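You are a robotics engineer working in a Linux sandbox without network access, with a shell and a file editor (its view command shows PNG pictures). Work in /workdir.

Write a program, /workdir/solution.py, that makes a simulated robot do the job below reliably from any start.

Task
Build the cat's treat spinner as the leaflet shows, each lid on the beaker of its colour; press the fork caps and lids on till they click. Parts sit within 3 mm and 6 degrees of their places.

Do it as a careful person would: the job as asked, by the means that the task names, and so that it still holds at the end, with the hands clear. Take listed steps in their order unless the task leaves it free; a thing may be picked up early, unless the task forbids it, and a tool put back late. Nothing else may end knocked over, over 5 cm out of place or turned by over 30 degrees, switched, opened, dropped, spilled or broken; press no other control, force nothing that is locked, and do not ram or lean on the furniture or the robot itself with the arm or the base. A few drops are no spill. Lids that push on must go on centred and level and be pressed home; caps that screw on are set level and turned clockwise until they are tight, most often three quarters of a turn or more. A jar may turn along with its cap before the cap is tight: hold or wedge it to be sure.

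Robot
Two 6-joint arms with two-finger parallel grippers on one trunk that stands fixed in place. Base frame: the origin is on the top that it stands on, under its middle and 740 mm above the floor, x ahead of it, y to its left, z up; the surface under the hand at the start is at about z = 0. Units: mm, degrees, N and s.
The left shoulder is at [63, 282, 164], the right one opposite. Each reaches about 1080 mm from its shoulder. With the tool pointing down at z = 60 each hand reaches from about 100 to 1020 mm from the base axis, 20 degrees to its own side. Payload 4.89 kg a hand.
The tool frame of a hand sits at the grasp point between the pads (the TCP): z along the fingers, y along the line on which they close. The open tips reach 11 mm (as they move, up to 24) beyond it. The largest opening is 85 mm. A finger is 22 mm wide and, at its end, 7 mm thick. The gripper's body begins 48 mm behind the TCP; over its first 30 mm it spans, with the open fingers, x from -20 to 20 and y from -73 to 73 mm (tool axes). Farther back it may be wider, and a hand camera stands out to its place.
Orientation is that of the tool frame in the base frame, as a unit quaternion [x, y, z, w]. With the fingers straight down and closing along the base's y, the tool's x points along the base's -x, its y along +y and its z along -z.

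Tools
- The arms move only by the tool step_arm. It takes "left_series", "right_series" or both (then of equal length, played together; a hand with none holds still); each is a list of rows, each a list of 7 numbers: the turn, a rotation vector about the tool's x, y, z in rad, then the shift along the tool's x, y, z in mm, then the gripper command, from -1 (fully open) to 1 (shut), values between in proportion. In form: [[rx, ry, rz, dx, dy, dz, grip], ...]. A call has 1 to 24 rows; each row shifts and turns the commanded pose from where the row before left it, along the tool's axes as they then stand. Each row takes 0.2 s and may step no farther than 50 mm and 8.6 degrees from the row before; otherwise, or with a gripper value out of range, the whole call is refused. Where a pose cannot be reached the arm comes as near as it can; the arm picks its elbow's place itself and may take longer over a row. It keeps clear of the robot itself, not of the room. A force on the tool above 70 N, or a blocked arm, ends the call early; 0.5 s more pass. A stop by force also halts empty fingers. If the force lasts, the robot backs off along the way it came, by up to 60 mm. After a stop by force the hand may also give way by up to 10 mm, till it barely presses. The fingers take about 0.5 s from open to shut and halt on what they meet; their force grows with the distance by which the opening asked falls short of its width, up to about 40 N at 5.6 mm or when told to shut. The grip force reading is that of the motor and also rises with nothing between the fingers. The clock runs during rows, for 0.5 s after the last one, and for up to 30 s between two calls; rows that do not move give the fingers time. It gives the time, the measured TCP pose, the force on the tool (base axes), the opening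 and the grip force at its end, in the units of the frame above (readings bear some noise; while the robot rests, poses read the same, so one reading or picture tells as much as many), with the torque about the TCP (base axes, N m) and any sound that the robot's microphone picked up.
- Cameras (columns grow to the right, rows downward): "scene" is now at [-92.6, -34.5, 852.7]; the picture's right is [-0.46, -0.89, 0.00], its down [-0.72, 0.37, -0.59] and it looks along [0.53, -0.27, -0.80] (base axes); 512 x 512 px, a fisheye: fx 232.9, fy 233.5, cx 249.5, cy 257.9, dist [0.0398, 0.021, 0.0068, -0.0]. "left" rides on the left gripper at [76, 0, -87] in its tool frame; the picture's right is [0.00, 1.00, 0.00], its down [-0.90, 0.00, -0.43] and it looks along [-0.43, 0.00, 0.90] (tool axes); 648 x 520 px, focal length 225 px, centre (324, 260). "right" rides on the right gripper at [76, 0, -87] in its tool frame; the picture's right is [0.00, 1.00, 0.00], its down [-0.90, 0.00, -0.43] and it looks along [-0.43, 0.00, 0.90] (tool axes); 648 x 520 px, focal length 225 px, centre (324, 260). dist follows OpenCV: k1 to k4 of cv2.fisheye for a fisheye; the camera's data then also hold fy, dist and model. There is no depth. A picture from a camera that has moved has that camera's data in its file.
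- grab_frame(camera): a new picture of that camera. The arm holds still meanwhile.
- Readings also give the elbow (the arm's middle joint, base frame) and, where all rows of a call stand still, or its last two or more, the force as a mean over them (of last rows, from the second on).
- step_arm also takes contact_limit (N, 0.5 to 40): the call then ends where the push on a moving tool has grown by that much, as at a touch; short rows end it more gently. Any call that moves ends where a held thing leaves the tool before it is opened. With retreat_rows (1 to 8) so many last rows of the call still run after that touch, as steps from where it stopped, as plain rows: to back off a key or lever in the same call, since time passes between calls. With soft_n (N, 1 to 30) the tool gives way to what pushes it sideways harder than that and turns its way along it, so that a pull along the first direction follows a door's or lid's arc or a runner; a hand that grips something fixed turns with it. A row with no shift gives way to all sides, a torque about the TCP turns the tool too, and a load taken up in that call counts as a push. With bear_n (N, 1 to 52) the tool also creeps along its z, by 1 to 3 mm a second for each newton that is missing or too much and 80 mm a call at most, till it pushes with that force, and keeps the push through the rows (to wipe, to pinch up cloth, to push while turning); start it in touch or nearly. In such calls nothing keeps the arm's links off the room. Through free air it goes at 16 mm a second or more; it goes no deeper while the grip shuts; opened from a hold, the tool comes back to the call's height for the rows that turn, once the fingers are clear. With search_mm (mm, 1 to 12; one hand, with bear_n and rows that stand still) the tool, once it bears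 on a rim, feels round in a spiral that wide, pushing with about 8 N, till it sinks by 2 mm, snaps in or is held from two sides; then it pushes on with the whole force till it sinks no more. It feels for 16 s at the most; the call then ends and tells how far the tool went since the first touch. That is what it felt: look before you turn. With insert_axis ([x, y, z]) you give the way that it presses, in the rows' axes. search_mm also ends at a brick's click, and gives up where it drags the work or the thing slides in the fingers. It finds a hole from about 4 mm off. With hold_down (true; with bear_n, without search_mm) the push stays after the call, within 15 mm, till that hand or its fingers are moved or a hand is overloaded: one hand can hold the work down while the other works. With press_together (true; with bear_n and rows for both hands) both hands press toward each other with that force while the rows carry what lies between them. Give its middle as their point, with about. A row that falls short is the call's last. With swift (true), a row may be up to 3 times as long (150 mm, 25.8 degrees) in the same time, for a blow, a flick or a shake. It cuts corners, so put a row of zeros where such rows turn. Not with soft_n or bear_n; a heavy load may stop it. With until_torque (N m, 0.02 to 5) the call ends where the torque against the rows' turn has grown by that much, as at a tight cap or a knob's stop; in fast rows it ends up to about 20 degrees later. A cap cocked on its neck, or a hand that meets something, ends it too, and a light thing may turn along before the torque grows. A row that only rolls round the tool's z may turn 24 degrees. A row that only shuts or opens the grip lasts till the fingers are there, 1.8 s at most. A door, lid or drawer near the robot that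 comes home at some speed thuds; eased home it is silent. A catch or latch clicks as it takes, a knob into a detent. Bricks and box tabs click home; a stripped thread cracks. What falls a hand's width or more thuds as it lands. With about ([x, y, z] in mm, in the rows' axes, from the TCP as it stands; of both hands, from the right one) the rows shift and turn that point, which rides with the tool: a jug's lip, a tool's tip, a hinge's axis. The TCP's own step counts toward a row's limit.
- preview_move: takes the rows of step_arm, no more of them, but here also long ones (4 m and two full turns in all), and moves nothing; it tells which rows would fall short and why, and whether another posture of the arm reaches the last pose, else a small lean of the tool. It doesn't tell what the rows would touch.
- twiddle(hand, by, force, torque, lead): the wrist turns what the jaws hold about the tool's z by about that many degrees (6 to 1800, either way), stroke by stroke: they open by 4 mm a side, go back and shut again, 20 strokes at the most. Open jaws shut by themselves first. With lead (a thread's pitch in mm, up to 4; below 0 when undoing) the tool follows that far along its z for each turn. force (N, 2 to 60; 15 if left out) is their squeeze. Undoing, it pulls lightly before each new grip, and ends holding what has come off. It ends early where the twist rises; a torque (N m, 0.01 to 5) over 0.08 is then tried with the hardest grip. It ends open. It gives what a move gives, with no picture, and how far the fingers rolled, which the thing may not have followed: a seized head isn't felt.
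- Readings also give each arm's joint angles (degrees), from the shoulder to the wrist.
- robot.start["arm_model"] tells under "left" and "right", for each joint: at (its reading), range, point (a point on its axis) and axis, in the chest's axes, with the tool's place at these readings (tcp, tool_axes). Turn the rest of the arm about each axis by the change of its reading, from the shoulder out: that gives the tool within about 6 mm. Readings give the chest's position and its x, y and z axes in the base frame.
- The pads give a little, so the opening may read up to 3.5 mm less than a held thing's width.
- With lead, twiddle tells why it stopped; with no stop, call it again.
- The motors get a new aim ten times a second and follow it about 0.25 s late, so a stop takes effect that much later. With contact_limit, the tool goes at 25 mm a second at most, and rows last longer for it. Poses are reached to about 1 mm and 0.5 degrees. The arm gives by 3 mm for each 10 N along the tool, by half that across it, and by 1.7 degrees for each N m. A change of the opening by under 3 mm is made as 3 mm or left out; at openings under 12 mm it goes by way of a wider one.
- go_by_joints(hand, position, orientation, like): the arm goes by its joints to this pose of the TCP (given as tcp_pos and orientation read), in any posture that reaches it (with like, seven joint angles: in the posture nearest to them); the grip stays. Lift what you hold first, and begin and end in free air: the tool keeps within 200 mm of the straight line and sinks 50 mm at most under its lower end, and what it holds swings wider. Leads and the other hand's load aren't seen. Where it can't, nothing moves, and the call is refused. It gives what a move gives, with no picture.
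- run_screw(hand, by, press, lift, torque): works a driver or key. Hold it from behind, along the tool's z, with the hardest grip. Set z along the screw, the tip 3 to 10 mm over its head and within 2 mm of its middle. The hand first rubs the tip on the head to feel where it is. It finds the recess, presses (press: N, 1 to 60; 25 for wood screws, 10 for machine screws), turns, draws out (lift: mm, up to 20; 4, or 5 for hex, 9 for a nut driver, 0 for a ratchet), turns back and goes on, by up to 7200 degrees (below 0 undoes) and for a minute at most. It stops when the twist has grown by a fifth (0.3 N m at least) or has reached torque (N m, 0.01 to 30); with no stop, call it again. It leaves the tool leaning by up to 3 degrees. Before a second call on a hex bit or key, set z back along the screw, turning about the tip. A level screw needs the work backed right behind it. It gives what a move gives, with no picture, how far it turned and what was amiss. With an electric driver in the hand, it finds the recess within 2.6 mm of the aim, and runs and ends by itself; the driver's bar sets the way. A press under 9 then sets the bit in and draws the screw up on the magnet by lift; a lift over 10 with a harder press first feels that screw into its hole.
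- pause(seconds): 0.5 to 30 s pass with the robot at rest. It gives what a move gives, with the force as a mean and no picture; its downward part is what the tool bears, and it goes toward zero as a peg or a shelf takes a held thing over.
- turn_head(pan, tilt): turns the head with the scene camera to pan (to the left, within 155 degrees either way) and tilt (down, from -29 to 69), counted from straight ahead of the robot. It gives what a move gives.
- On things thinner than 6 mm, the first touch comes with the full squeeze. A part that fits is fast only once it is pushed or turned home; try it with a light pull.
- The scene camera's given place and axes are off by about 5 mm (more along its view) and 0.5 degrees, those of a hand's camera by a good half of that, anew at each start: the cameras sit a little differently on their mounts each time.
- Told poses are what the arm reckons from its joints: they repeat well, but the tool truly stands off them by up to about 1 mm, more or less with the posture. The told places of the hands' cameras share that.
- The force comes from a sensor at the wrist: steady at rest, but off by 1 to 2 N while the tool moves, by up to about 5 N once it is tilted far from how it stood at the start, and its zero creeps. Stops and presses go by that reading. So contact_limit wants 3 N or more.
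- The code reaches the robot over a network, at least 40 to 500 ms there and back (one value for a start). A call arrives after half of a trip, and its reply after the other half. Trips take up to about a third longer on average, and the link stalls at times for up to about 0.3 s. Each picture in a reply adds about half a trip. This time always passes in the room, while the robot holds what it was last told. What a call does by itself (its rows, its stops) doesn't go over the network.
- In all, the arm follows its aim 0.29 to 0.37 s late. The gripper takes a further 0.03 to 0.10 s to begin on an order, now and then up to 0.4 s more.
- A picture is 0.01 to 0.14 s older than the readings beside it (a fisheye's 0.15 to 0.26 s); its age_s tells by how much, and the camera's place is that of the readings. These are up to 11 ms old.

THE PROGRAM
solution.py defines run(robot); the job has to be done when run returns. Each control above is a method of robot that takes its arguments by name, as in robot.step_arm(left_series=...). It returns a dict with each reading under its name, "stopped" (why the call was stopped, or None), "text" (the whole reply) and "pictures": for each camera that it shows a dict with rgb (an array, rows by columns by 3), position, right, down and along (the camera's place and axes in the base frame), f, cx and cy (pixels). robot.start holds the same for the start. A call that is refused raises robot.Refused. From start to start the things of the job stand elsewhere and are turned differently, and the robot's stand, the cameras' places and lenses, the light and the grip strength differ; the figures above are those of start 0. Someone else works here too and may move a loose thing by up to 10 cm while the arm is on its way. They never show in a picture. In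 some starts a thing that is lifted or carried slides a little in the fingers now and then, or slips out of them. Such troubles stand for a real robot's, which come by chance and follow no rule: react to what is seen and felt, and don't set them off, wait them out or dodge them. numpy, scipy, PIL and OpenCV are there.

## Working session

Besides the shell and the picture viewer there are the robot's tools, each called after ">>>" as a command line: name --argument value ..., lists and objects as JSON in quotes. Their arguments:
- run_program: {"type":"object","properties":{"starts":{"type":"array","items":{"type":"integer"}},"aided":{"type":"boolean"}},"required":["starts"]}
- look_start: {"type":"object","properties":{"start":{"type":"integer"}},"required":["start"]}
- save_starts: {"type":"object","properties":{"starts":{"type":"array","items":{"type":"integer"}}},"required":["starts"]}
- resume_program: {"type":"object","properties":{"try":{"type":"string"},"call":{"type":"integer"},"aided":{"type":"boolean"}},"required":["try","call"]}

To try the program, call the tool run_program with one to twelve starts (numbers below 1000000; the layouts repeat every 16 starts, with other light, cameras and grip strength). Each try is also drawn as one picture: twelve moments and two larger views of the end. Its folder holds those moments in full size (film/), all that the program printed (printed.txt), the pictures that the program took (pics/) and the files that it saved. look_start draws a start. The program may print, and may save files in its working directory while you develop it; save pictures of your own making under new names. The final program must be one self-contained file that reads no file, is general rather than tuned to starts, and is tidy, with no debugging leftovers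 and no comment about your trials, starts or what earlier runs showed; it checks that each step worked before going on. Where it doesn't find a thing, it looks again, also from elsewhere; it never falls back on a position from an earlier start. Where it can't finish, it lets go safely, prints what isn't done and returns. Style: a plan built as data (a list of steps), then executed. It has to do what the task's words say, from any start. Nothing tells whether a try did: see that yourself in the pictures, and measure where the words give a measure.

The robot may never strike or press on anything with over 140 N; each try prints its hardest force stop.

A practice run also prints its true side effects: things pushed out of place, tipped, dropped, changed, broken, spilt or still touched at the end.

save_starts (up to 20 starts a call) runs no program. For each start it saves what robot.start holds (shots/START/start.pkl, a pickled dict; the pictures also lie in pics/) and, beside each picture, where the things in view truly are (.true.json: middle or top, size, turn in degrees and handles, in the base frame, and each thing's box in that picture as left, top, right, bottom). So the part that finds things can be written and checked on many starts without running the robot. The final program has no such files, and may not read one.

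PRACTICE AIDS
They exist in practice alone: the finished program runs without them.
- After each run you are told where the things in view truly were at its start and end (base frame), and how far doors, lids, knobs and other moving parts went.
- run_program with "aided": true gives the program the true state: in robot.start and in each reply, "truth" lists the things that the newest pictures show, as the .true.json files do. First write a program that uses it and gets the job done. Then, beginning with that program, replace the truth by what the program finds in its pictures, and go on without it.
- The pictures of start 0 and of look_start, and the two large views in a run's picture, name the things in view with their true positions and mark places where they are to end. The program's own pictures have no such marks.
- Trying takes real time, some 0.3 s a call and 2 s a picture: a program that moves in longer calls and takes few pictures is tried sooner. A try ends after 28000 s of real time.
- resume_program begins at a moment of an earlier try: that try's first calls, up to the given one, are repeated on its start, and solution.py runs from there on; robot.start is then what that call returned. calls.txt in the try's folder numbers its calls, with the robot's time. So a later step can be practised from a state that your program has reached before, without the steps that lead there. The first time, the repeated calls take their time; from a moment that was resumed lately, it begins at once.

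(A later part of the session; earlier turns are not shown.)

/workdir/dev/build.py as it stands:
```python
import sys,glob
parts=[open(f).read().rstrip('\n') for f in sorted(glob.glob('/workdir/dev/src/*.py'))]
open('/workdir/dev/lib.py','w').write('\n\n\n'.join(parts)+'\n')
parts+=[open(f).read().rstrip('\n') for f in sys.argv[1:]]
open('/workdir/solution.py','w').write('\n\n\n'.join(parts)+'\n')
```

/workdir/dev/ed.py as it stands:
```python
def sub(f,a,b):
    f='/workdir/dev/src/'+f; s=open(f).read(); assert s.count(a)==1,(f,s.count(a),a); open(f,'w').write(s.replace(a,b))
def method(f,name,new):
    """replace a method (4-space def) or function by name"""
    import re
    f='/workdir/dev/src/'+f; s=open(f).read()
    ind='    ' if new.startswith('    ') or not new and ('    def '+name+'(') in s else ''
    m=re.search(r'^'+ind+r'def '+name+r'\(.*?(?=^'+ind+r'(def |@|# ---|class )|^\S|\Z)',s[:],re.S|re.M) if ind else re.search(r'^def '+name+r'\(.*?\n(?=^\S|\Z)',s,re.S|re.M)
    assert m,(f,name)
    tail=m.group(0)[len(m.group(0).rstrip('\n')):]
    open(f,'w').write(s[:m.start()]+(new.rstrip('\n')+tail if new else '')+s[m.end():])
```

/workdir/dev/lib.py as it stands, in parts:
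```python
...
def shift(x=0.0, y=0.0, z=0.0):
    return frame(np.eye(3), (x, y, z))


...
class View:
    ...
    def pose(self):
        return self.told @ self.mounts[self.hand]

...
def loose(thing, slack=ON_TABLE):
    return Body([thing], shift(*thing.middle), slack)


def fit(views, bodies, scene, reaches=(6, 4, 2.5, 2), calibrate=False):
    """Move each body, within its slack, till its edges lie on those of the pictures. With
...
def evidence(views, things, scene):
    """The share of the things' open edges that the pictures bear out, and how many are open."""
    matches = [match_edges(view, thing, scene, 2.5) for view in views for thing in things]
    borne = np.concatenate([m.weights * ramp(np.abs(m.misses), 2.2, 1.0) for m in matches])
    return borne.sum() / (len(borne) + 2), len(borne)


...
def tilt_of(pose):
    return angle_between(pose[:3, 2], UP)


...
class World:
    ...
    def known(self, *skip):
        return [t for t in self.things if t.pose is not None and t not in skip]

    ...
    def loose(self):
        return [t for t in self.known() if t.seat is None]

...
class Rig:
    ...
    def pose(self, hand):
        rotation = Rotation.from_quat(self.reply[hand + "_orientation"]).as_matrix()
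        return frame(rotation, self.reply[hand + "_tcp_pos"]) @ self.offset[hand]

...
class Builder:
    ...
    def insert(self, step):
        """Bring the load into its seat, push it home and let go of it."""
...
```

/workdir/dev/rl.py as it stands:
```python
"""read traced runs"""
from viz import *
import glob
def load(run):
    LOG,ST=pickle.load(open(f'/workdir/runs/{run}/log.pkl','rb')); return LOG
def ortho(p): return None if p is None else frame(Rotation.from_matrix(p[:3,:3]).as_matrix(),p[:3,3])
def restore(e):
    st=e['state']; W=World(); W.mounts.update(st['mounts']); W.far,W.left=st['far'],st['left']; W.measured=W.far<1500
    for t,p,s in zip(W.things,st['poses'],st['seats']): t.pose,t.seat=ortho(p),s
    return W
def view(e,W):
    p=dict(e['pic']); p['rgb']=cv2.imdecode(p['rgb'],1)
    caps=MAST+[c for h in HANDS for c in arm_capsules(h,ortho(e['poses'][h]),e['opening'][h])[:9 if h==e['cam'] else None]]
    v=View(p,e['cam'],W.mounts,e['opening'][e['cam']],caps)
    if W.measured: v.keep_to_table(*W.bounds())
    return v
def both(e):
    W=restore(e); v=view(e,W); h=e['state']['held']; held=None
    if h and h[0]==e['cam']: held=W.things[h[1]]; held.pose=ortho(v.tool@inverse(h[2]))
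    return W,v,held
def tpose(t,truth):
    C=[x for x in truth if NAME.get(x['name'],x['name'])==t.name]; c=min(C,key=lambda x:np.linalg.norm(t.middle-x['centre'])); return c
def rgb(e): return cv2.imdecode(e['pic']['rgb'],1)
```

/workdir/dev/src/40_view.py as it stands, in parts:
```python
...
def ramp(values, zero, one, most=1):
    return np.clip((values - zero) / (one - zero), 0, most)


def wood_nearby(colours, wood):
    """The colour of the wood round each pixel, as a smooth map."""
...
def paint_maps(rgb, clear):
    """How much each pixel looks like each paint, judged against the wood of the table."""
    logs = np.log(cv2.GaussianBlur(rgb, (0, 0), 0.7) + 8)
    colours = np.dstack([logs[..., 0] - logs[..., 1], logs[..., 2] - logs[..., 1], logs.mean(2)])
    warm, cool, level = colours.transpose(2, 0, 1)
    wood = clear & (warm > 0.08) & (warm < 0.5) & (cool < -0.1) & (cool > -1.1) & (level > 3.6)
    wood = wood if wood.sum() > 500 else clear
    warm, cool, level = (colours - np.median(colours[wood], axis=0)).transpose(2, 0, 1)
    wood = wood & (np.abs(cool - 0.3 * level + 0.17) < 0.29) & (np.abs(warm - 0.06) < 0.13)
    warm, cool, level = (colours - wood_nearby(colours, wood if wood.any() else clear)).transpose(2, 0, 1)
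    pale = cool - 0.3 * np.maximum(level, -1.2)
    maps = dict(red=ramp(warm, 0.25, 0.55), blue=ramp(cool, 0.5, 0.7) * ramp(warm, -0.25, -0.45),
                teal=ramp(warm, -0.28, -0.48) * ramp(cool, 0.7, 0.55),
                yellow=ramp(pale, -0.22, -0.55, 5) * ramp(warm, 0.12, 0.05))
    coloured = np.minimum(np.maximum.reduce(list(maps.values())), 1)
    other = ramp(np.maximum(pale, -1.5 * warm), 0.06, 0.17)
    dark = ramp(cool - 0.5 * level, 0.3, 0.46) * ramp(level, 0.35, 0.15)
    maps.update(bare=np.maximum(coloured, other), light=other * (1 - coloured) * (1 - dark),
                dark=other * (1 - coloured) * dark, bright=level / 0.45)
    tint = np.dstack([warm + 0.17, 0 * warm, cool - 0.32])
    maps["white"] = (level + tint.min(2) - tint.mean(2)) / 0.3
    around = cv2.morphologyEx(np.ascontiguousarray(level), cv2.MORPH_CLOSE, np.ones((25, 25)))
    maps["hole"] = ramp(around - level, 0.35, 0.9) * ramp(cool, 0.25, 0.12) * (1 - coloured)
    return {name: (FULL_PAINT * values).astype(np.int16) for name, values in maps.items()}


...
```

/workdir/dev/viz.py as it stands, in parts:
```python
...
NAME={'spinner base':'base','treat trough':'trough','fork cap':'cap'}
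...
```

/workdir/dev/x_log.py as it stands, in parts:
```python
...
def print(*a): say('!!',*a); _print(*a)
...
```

View /workdir/view/a.png

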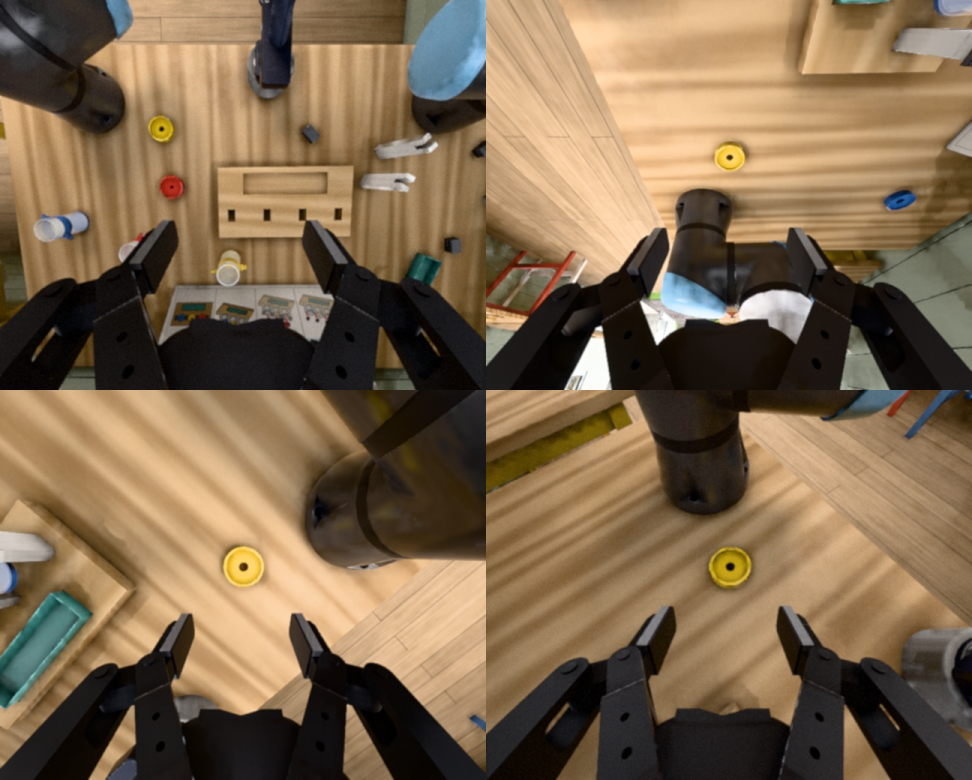

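```bash
cd /workdir && cat > dev/t_paint.py <<'EOF'
"""evidence of loose things at their (true) places in near views; and at false places. usage: t_paint.py RUN.. ; writes /tmp/ev_RUN.pkl"""
from rl import *
for run in sys.argv[1:]:
    L=load(run); out=[]
    for i,e in enumerate(L):
        if e['name'] in('survey','insert') or e['state']['held']: continue
        W,v,h=both(e)
        for t in W.known():
            if t.kind in('leaflet',) or t.seat is not None or np.linalg.norm(t.middle-v.pose[:3,3])>400: continue
            C=[x for x in e['truth'] if NAME.get(x['name'],x['name'])==t.name and np.linalg.norm(t.middle-x['centre'])<5 and x['tilt']<2]
            if not C or tilt_of(t.pose)>2: continue
            if evidence([v],[t],W.known())[1]<20: continue
            p=t.pose; fit([v],[loose(t)],W.known(),(5,3,2)); ev,n=evidence([v],[t],W.known()); err=np.linalg.norm((t.middle-C[0]['centre'])[:2])
            fa=0
            if t.kind!='base':
                t.pose=shift(70,40)@p; fit([v],[loose(t)],W.known(),(9,5,3)); fa,m=evidence([v],[t],W.known()); fa*=m>20
            t.pose=p; out.append((t.name,run,i,ev,err,fa))
    pickle.dump(out,open(f'/tmp/ev_{run}.pkl','wb'))
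EOF
cat > dev/t_paint.sh <<'EOF'
cd /workdir; rm -f /tmp/ev_*; export OMP_NUM_THREADS=1 OPENBLAS_NUM_THREADS=1
timeout 500 python3 dev/t_paint.py 028_start1 028_start5 028_start6 028_start13 & timeout 500 python3 dev/t_paint.py 028_start4 028_start7 028_start14 028_start15; wait
python3 - <<'PY'
import pickle,glob,numpy as np
D=[x for f in glob.glob('/tmp/ev_*') for x in pickle.load(open(f,'rb'))]
for n in sorted({d[0] for d in D}):
    R=[d for d in D if d[0]==n]; a=np.array([d[3:] for d in R]); R.sort(key=lambda d:d[3])
    print('%-13s n=%3d ev'%(n,len(R)),np.percentile(a[:,0],[0,3,10,50]).round(2),'err',np.percentile(a[:,1],[50,95]).round(1),'false',np.percentile(a[:,2],[50,95,100]).round(2),[(d[1][9:],d[2]) for d in R[:4]])
PY
EOF
time bash dev/t_paint.sh
```

```text
base          n=192 ev [0.44 0.64 0.75 0.9 ] err [1.2 2.3] false [0. 0. 0.] [('13', 95), ('7', 79), ('7', 121), ('7', 115)]
blue beaker   n= 56 ev [0.26 0.55 0.57 0.66] err [1.1 2.5] false [0.08 0.18 0.24] [('14', 37), ('6', 44), ('13', 71), ('14', 36)]
blue lid      n= 74 ev [0.23 0.67 0.73 0.85] err [1.  2.6] false [0.   0.1  0.24] [('15', 79), ('7', 69), ('13', 101), ('13', 114)]
cap           n=420 ev [0.37 0.49 0.6  0.82] err [1.1 2.3] false [0.   0.05 0.77] [('7', 45), ('7', 74), ('7', 33), ('15', 27)]
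red beaker    n= 70 ev [0.62 0.66 0.68 0.77] err [1.2 2.3] false [0.06 0.13 0.16] [('7', 59), ('7', 84), ('13', 36), ('15', 95)]
red lid       n= 81 ev [0.62 0.68 0.76 0.86] err [1.1 2.8] false [0.   0.   0.14] [('15', 150), ('15', 31), ('14', 61), ('5', 44)]
trough        n= 34 ev [0.67 0.69 0.73 0.87] err [1.1 2.1] false [0.11 0.3  0.34] [('15', 21), ('7', 14), ('7', 15), ('13', 20)]
upright       n=211 ev [0.21 0.39 0.53 0.76] err [1.1 2.1] false [0.08 0.3  0.67] [('14', 24), ('7', 15), ('14', 31), ('15', 14)]
yellow beaker n= 58 ev [0.53 0.6  0.62 0.72] err [1.1 3.5] false [0.06 0.17 0.23] [('5', 45), ('15', 25), ('5', 55), ('15', 55)]
yellow lid    n= 88 ev [0.3  0.4  0.58 0.8 ] err [1.4 3.6] false [0.  0.  0.1] [('13', 112), ('5', 113), ('7', 57), ('5', 92)]
real	0m49.894s
user	1m31.152s
sys	0m0.461s
```

```bash
cd /workdir && cat > /tmp/e.py <<'EOF'
import sys; sys.path.insert(0,'dev')
from ed import *
sub('40_view.py','''    warm, cool, level = (colours - wood_nearby(colours, wood if wood.any() else clear)).transpose(2, 0, 1)
    pale = cool - 0.3 * np.maximum(level, -1.2)
''','''    ground = wood_nearby(colours, wood if wood.any() else clear)
    warm, cool, level = (colours - ground).transpose(2, 0, 1)
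    pale, glare = cool - 0.3 * np.maximum(level, -1.2), 1 + 1.5 * ramp(ground[..., 2], 5.0, 5.33)
    sallow = glare * (pale + np.clip(warm, np.minimum(pale, 0), 0))
''')
sub('40_view.py','yellow=ramp(pale, -0.22, -0.55, 5)','yellow=ramp(sallow, -0.25, -0.58, 5)')
sub('40_view.py','''    other = ramp(np.maximum(pale''','''    maps["blue"] = np.maximum(maps["blue"], 0.5 * ramp(glare * (cool - warm), 0.4, 1.2) * (1 - coloured))
    other = ramp(np.maximum(pale''')
EOF
python3 /tmp/e.py; python3 dev/build.py; bash dev/t_paint.sh
```

```text
base          n=192 ev [0.44 0.64 0.75 0.9 ] err [1.2 2.3] false [0. 0. 0.] [('13', 95), ('7', 79), ('7', 121), ('7', 115)]
blue beaker   n= 56 ev [0.26 0.55 0.58 0.68] err [1.1 2.5] false [0.08 0.16 0.24] [('14', 37), ('14', 36), ('13', 71), ('6', 44)]
blue lid      n= 74 ev [0.7  0.73 0.77 0.87] err [1.  2.7] false [0.   0.12 0.24] [('7', 69), ('13', 101), ('13', 114), ('15', 79)]
cap           n=420 ev [0.37 0.49 0.6  0.82] err [1.1 2.3] false [0.   0.05 0.77] [('7', 45), ('7', 74), ('7', 33), ('15', 27)]
red beaker    n= 70 ev [0.62 0.66 0.68 0.77] err [1.2 2.3] false [0.06 0.14 0.16] [('7', 59), ('7', 84), ('13', 36), ('15', 95)]
red lid       n= 81 ev [0.62 0.68 0.76 0.86] err [1.1 2.8] false [0.   0.   0.14] [('15', 150), ('15', 31), ('14', 61), ('5', 44)]
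trough        n= 34 ev [0.67 0.69 0.73 0.87] err [1.1 2.1] false [0.11 0.3  0.34] [('15', 21), ('7', 14), ('7', 15), ('13', 20)]
upright       n=211 ev [0.21 0.39 0.53 0.76] err [1.1 2.1] false [0.08 0.3  0.67] [('14', 24), ('7', 15), ('14', 31), ('15', 14)]
yellow beaker n= 58 ev [0.55 0.57 0.64 0.73] err [1.2 3.9] false [0.06 0.17 0.23] [('5', 45), ('15', 25), ('15', 55), ('5', 55)]
yellow lid    n= 88 ev [0.36 0.49 0.6  0.85] err [1.4 3.2] false [0.   0.   0.13] [('13', 112), ('7', 57), ('13', 60), ('15', 120)]
```

```bash
cd /workdir; ls; wc -l dev/src/*.py; ls dev
```

```text
dev
pics
runs
shots
solution.py
start0
view
   27 dev/src/00_head.py
   87 dev/src/10_geometry.py
  233 dev/src/20_arm.py
  205 dev/src/30_shapes.py
  134 dev/src/40_view.py
  140 dev/src/42_fit.py
   49 dev/src/44_find.py
  231 dev/src/46_world.py
   75 dev/src/50_rig.py
  281 dev/src/60_planner.py
  405 dev/src/70_builder.py
   38 dev/src/80_plan.py
 1905 total
ba0.py
base0.py
bound.pkl
build.py
cls.py
colstat.py
ed.py
fitcol.py
fitcol2.py
lib.py
mess.sh
rl.py
sheet.py
smoke.py
src
t_close.py
t_dbg.py
t_dims.py
t_find.py
t_fit.py
t_guess.py
t_load.py
t_marks.py
t_paint.py
t_paint.sh
t_plan.py
t_probe2.py
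t_route.py
t_shape.py
t_slide.py
t_surv.py
t_tab.py
t_trough.py
t_wall.py
t_world.py
util.py
viz.py
world0.pkl
world1.pkl
world13.pkl
world15.pkl
world2.pkl
world3.pkl
world4.pkl
world5.pkl
world6.pkl
world7.pkl
world8.pkl
world9.pkl
x_flip.py
x_log.py
x_m1.py
x_m2.py
x_m3.py
x_mech.py
x_probe2.py
x_survey.py
x_sweep.py
```

```bash
cd /workdir; cat dev/src/00_head.py dev/src/10_geometry.py dev/src/20_arm.py
```

```text
"""Build the cat's treat spinner: trough, uprights, beakers, fork caps and lids go onto its base.

Lengths are in mm, angles in degrees, and poses are 4 x 4 matrices in the robot's base frame.
"""
import contextlib
import functools
import itertools
from collections import namedtuple

import cv2
import numpy as np
from scipy.spatial.transform import Rotation

HANDS = ("left", "right")
OTHER = {"left": "right", "right": "left"}


class Trouble(Exception):
    """A step did not go as planned, but may be tried again."""


class NoWay(Trouble):
    """An arm finds no clear way to a pose, and has not moved."""


class Impasse(Exception):
    """The job cannot go on."""
# ---------------------------------------------------------------- geometry

UP = np.array([0.0, 0.0, 1.0])
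inverse = np.linalg.inv


def frame(rotation, position):
    pose = np.eye(4)
    pose[:3, :3], pose[:3, 3] = rotation, position
    return pose


def shift(x=0.0, y=0.0, z=0.0):
    return frame(np.eye(3), (x, y, z))


def turn(axis, degrees):
    return frame(Rotation.from_euler(axis, degrees, degrees=True).as_matrix(), 0.0)


def flat(x, y, yaw, z=0.0):
    return shift(x, y, z) @ turn("z", yaw)


def twist(vector):
    """The pose given by a shift and a rotation vector in degrees."""
    return frame(Rotation.from_rotvec(np.radians(vector[3:6])).as_matrix(), vector[:3])


def untwist(pose):
    return np.r_[pose[:3, 3], Rotation.from_matrix(pose[:3, :3]).as_rotvec(degrees=True)]


def apply(pose, points):
    """Points through one pose, or through each of a stack of poses."""
    points = np.asarray(points, float)
    moved = points @ np.swapaxes(pose[..., :3, :3], -1, -2)
    return moved + (pose[..., None, :3, 3] if points.ndim > 1 else pose[..., :3, 3])


def blend(first, last, share):
    """The pose that lies this share of the way from one pose to another."""
    return first @ twist(share * untwist(inverse(first) @ last))


def yaw_of(pose):
    return np.degrees(np.arctan2(pose[1, 0], pose[0, 0]))


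def angle_between(a, b):
    return np.degrees(np.arccos(np.clip(unit(a) @ unit(b), -1, 1)))


def unit(vectors):
    return vectors / np.maximum(np.linalg.norm(vectors, axis=-1, keepdims=True), 1e-9)


def dot(a, b):
    return (a * b).sum(-1)


DOWN = turn("y", 180)


def tool_pose(x, y, z, yaw=0.0, pitch=0.0):
    """Fingers down; the camera trails along the yaw, and the pitch swings the tips forward."""
    return flat(x, y, yaw, z) @ turn("y", -pitch) @ DOWN


Block = namedtuple("Block", "pose half rounding")


def block_distance(points, block):
    """Signed distance to a box whose upright edges are rounded."""
    local = np.abs((points - block.pose[:3, 3]) @ block.pose[:3, :3]) - block.half
    side = local[..., :2] + block.rounding
    across = (np.linalg.norm(np.maximum(side, 0), axis=-1) + np.minimum(side.max(-1), 0)
              - block.rounding)
    along = local[..., 2]
    outside = np.hypot(np.maximum(across, 0), np.maximum(along, 0))
    return outside + np.minimum(np.maximum(across, along), 0)


def segment_distance(points, start, end):
    span = end - start
    share = np.clip(dot(points - start, span) / np.maximum(dot(span, span), 1e-9), 0, 1)
    return np.linalg.norm(points - start - share[..., None] * span, axis=-1)
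# ---------------------------------------------------------------- the robot's shape

MIRROR = {"left": np.array([1.0, -1.0, 1.0]), "right": np.ones(3)}
SHOULDER = np.array([60.0, -420.0, 164.0])
UPPER_ARM, FOREARM, WRIST_SIDEWAYS, WRIST_FORWARD, WRIST_TO_TCP = 425.0, 392.0, 134.0, 100.0, 242.0
JOINT_LOW = np.radians([-150, -88, 14, -60, 20, -173])
JOINT_HIGH = np.radians([150, 100, 161, 265, 160, 173])
JOINT_WEIGHTS = np.array([4, 4, 3, 2, 2, 1])
ACROSS_TRUNK, PAN_MARGIN = np.radians([115, 5])
# The upper arm is solid farther out than it looks, and its lower end hangs under the shoulder.
HEEL, UPPER_GIRTH = np.array([0.0, 136.0, -6.0]), 83.5
LINK_RADIUS = dict(foot=75, column=60, housing=60, upper=50, elbow=55, forearm=38,
                   wrist1=40, wrist2=40, wrist3=40)
LINK_BALLS = dict(upper=9, elbow=4, forearm=10, wrist1=4, wrist2=4, wrist3=3)
# The room that the robot keeps between an arm's hand or wrist and the links nearer its foot.
HAND_MARGIN = dict(foot=22, column=26, housing=28, upper=18, forearm=12)
WRIST_MARGIN = dict(column=42, housing=44, upper=42)
ARM_MARGIN, LEAST_ROOM, AMPLE_ROOM, TRAVEL_HEIGHT = 38, 2.0, 6.0, 160.0
# The room wanted under way to the robot itself, to the things and to the table; the second will do.
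WAY_ROOMS, MOST_GROWTH = ([0.0, 18.0, 140.0], [0.0, 7.0, 20.0]), 300
MAST = [(np.array([10.0, 0, 0]), np.array([-208.0, 0, 860]), 44.0),
        (np.array([-12.0, 0, 0]), np.array([-12.0, 0, 65]), 58.0)]
FULL_OPENING = 85.0
PAD_HALF = 11.0


def tip_reach(opening):
    """How far the finger tips stand beyond the TCP."""
    return np.sqrt(57.0 ** 2 - (opening / 2 - 6.0) ** 2) - 33.0


def hand_balls(opening):
    """The gripper and its camera as rows of x, y, z and radius in the tool frame."""
    tip, half = tip_reach(opening), opening / 2
    balls = [(0, 0, z, 42) for z in (-100, -125, -150)] + [(78, 0, -95, 25), (50, 0, -112, 25)]
    balls += [(0, y, -68, 22) for y in (-52, -26, 0, 26, 52)]
    for side in (-1, 1):
        balls += [(x, side * (half + 3.5), tip - 3.5, 3.5) for x in (-8, 0, 8)]
        balls += [(x, side * (half + 5), tip - 13, 5.5) for x in (-6, 6)]
        balls += [(x, side * (half + 9), tip - 26, 9) for x in (-4, 4)]
        balls += [(x, side * (half + 13), tip - 46, 14) for x in (-5, 5)]
        balls += [(0, side * 36, -90, 27)]
    return np.array(balls, float)


def joints_for(hand, poses):
    """The elbow-up joint angles (rad) for a stack of tool poses; NaN where there are none."""
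    poses, mirror = np.asarray(poses), MIRROR[hand]
    x, z = poses[:, :3, 0] * mirror, poses[:, :3, 2] * mirror
    wrist = poses[:, :3, 3] * mirror - SHOULDER - WRIST_TO_TCP * z
    with np.errstate(invalid="ignore"):
        pan = (np.arctan2(wrist[:, 1], wrist[:, 0])
               - np.arcsin(WRIST_SIDEWAYS / np.hypot(wrist[:, 0], wrist[:, 1])))
        ahead = np.c_[np.cos(pan), np.sin(pan), 0 * pan]
        inward = np.cross(UP, ahead)
        axis = unit(np.cross(z, inward))
        joint = wrist - WRIST_FORWARD * axis
        out, high = dot(joint, ahead), joint[:, 2]
        elbow = np.arccos((out ** 2 + high ** 2 - UPPER_ARM ** 2 - FOREARM ** 2)
                          / (2 * UPPER_ARM * FOREARM))
        lift = np.arctan2(out, high) - np.arctan2(FOREARM * np.sin(elbow),
                                                  UPPER_ARM + FOREARM * np.cos(elbow))
        nod = lift + elbow - np.arctan2(-axis[:, 2], dot(axis, ahead))
        swing = np.arccos(dot(z, inward))
        roll = np.arctan2(dot(np.cross(-axis, x), z), dot(-axis, x))
    return np.c_[pan, lift, elbow, nod, swing, roll]


def skeleton(hand, joints):
    """For a stack of joint angles: the tool poses, and the two ends of each link."""
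    pan, lift, elbow, nod, swing, roll = np.asarray(joints).T[..., None]
    ahead = np.c_[np.cos(pan), np.sin(pan), 0 * pan]
    inward, up = np.cross(UP, ahead), UP + 0 * pan
    bend = UPPER_ARM * (np.sin(lift) * ahead + np.cos(lift) * up)
    end = bend + FOREARM * (np.sin(lift + elbow) * ahead + np.cos(lift + elbow) * up)
    axis = np.cos(lift + elbow - nod) * ahead - np.sin(lift + elbow - nod) * up
    z = np.cos(swing) * inward + np.sin(swing) * np.cross(inward, axis)
    x = -np.cos(roll) * axis - np.sin(roll) * np.cross(z, axis)
    side = end + WRIST_SIDEWAYS * inward
    wrist = side + WRIST_FORWARD * axis
    links = dict(foot=(-164 * up, -130 * up), column=(-100 * up, 20 * up),
                 housing=(38 * inward, 158 * inward), upper=(138 * inward, 138 * inward + bend),
                 elbow=(bend + 27 * inward, bend + 147 * inward),
                 forearm=(bend + 7 * inward, end + 7 * inward), wrist1=(end - 6 * inward, side),
                 wrist2=(side - 10 * axis, wrist + 10 * axis), wrist3=(wrist - 20 * z, wrist + 60 * z))
    mirror = MIRROR[hand]
    poses = np.tile(np.eye(4), (len(pan), 1, 1))
    poses[:, :3, 0], poses[:, :3, 2] = x * mirror, z * mirror
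    poses[:, :3, 1] = np.cross(z * mirror, x * mirror)
    poses[:, :3, 3] = (wrist + WRIST_TO_TCP * z + SHOULDER) * mirror
    return poses, {name: [(p + SHOULDER) * mirror for p in ends] for name, ends in links.items()}


def link_balls(links, names):
    """Centres and radii of balls that fill the named links."""
    centres = [links[n][0] + share * (links[n][1] - links[n][0])
               for n in names for share in np.linspace(0, 1, LINK_BALLS[n])]
    radii = [LINK_RADIUS[n] for n in names for _ in range(LINK_BALLS[n])]
    return np.stack(centres, 1), np.array(radii, float)


def arm_capsules(hand, pose, opening):
    """One arm with its hand, as (start, end, radius) capsules."""
    links = skeleton(hand, joints_for(hand, [pose]))[1]
    capsules = [(a[0], b[0], LINK_RADIUS[name]) for name, (a, b) in links.items()]
    half = opening / 2 + 10
    parts = [((0, 0, -150), (0, 0, -100), 42), ((0, -52, -68), (0, 52, -68), 24),
             ((50, 0, -112), (78, 0, -95), 25)]
    parts += [((0, y, -45), (0, y, 10), 16) for y in (-half, half)]
    return capsules + [(apply(pose, a), apply(pose, b), radius) for a, b, radius in parts]


def free_pans(hand, pose, blocks):
    """Between which pans the arm can turn, from this pose, before its shoulder sweeps into something."""
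    now = joints_for(hand, [pose])[0, 0]
    pans = now + np.radians(np.arange(-300, 301, 2))
    heels = (Rotation.from_rotvec(pans[:, None] * UP).apply(HEEL) + SHOULDER) * MIRROR[hand]
    gaps = np.min([block_distance(heels, block) for block in blocks], axis=0) - UPPER_GIRTH
    blocked = pans[gaps < min(gaps[len(pans) // 2] - 0.3, 0)]
    return (min(blocked[blocked < now].max(initial=-np.inf) + PAN_MARGIN, now - 0.01),
            max(blocked[blocked > now].min(initial=np.inf) - PAN_MARGIN, now + 0.01))


def joint_line(first, last):
    """Closely spaced postures on the straight line in the joints, without the first."""
    return np.linspace(first, last, int(10 * np.abs((last - first) * JOINT_WEIGHTS).max()) + 3)[1:]


def connect(start, goal, clear):
    """The corners of a way between two postures on which all is clear; or None. Two trees of ways
    grow from the ends, at random and toward each other, till they meet."""
    def grow(tree, aim):
        way = min(tree, key=lambda way: np.linalg.norm((way[-1] - aim) * JOINT_WEIGHTS))
        line = joint_line(way[-1], aim)
        count = np.cumprod(clear(line)).sum()
        longer = [way + [posture] for posture in line[:count][::-4]]
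        tree += longer
        return (longer + [way])[0], count == len(line)

    rng, trees = np.random.default_rng(0), ([[start]], [[goal]])
    if clear(joint_line(start, goal)).all():
        return [start, goal]
    for attempt in range(MOST_GROWTH):
        side = attempt % 2
        stray = rng.normal(0, 0.15 + 0.5 * rng.random() * min(attempt / 60, 1), 6) * (1, 1, 1, 0.5, 0.5, 2)
        stray[3] += stray[1] + stray[2]
        ours = grow(trees[side], start + rng.random() * (goal - start) + stray)[0]
        theirs, met = grow(trees[1 - side], ours[-1])
        if met:
            return straightened((ours + theirs[-2::-1])[::1 - 2 * side], clear)
    return None


def straightened(way, clear):
    """A way with its corners cut as far as that is clear."""
    rest = [posture for a, b in zip(way, way[1:]) for posture in joint_line(a, b)[::-4][::-1]]
    corners = way[:1]
    while rest:
        index = next(k for k in reversed(range(len(rest)))
                     if k == 0 or clear(joint_line(corners[-1], rest[k])).all())
        corners, rest = corners + [rest[index]], rest[index + 1:]
    return corners


class Space:
    """What one arm has to keep clear of, given where it is, its opening and the load in its fingers."""

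    def __init__(self, hand, pose, opening, blocks, capsules, load=None):
        self.hand, self.blocks, self.capsules = hand, blocks, capsules
        self.balls = hand_balls(opening) if load is None else np.vstack([hand_balls(opening), load])
        low, high = free_pans(hand, pose, blocks)
        self.low, self.high = np.r_[max(low, JOINT_LOW[0]), JOINT_LOW[1:]], np.r_[min(high, JOINT_HIGH[0]), JOINT_HIGH[1:]]

    def clearance(self, joints):
        """Three rows: for each posture the room left to the robot itself and its joints' limits,
        to the things, and to the table."""
        limits = np.c_[joints - self.low, self.high - joints, ACROSS_TRUNK - joints[:, :2] @ (1, 0.75)].min(1)
        rooms, near = np.full((3, len(joints)), -99.0), limits > -0.1
        if not near.any():
            return rooms
        poses, links = skeleton(self.hand, joints[near])
        tool = apply(poses, self.balls[:, :3]), self.balls[:, 3]
        wrist = link_balls(links, ("wrist1", "wrist2", "wrist3"))
        arm = link_balls(links, ("upper", "elbow", "forearm"))
        centres = np.concatenate([tool[0], wrist[0], arm[0]], 1)
        radii = np.concatenate([tool[1], wrist[1], arm[1]])
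        gaps = [segment_distance(centres, a, b) - radii - r for a, b, r in self.capsules]
        for (points, sizes), margins in ((tool, HAND_MARGIN), (wrist, WRIST_MARGIN)):
            gaps += [segment_distance(points, links[n][0][:, None], links[n][1][:, None])
                     - sizes - LINK_RADIUS[n] - margin for n, margin in margins.items()]
        rooms[0, near] = np.minimum(np.concatenate(gaps, 1).min(1), 200 * limits[near])
        radii[-len(arm[1]):][1:LINK_BALLS["upper"]] = UPPER_GIRTH
        rooms[1, near] = np.min([(block_distance(centres, b) - radii).min(1) for b in self.blocks], 0)
        rooms[2, near] = (centres[..., 2] - radii)[:, :-len(arm[1])].min(1)
        return rooms

    def room(self, poses):
        """For each tool pose, the least room left; under LEAST_ROOM it should not be taken."""
        own, things, table = self.clearance(joints_for(self.hand, poses))
        return np.minimum.reduce([things, LEAST_ROOM + own / 2, 2.5 * table])

    def way_up(self, pose):
        """Poses that lead up to the height of travel, or as far as there is room: straight up if
        that is clear, else slanting back along the fingers."""
        rise = TRAVEL_HEIGHT - (apply(pose, self.balls[:, :3])[:, 2] - self.balls[:, 3]).min()
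        if rise < 5:
            return [pose]
        back = pose[:3, 2] * (1, 1, 0) / min(pose[2, 2], -0.5)
        ways = []
        for slant in (0, 0.5, 1):
            way = [shift(*(height * (UP + slant * back))) @ pose
                   for height in np.linspace(0, rise, int(rise / 12) + 2)]
            room = self.room(way)
            ways.append(way[:np.cumprod(room >= min(room[0] - 0.3, LEAST_ROOM)).sum()])
        return max(ways, key=len)

    def route(self, first, last):
        """A clear way up, across and down from one pose to another, as legs of tool poses; or None."""
        up, down = self.way_up(first), self.way_up(last)[::-1]
        ends = joints_for(self.hand, [up[-1], down[0]])
        rooms = self.clearance(ends)
        for wanted in WAY_ROOMS if rooms[:, 1].min() >= 0 else ():
            def clear(joints):
                places = skeleton(self.hand, joints)[0][:, :3, 3]
                near_ends = [rooms[:, [k]] - 1 + 0.1 * np.linalg.norm(places - end[:3, 3], axis=1)
                             for k, end in enumerate((up[-1], down[0]))]
                return (self.clearance(joints) >= np.minimum(np.minimum(*near_ends), np.c_[wanted])).all(0)

            corners = connect(*ends, clear)
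            if corners:
                across = [list(skeleton(self.hand, joint_line(a, b))[0]) for a, b in zip(corners, corners[1:])]
                return [leg for leg in [up[1:], *across, down[1:]] if leg]
        return None
```

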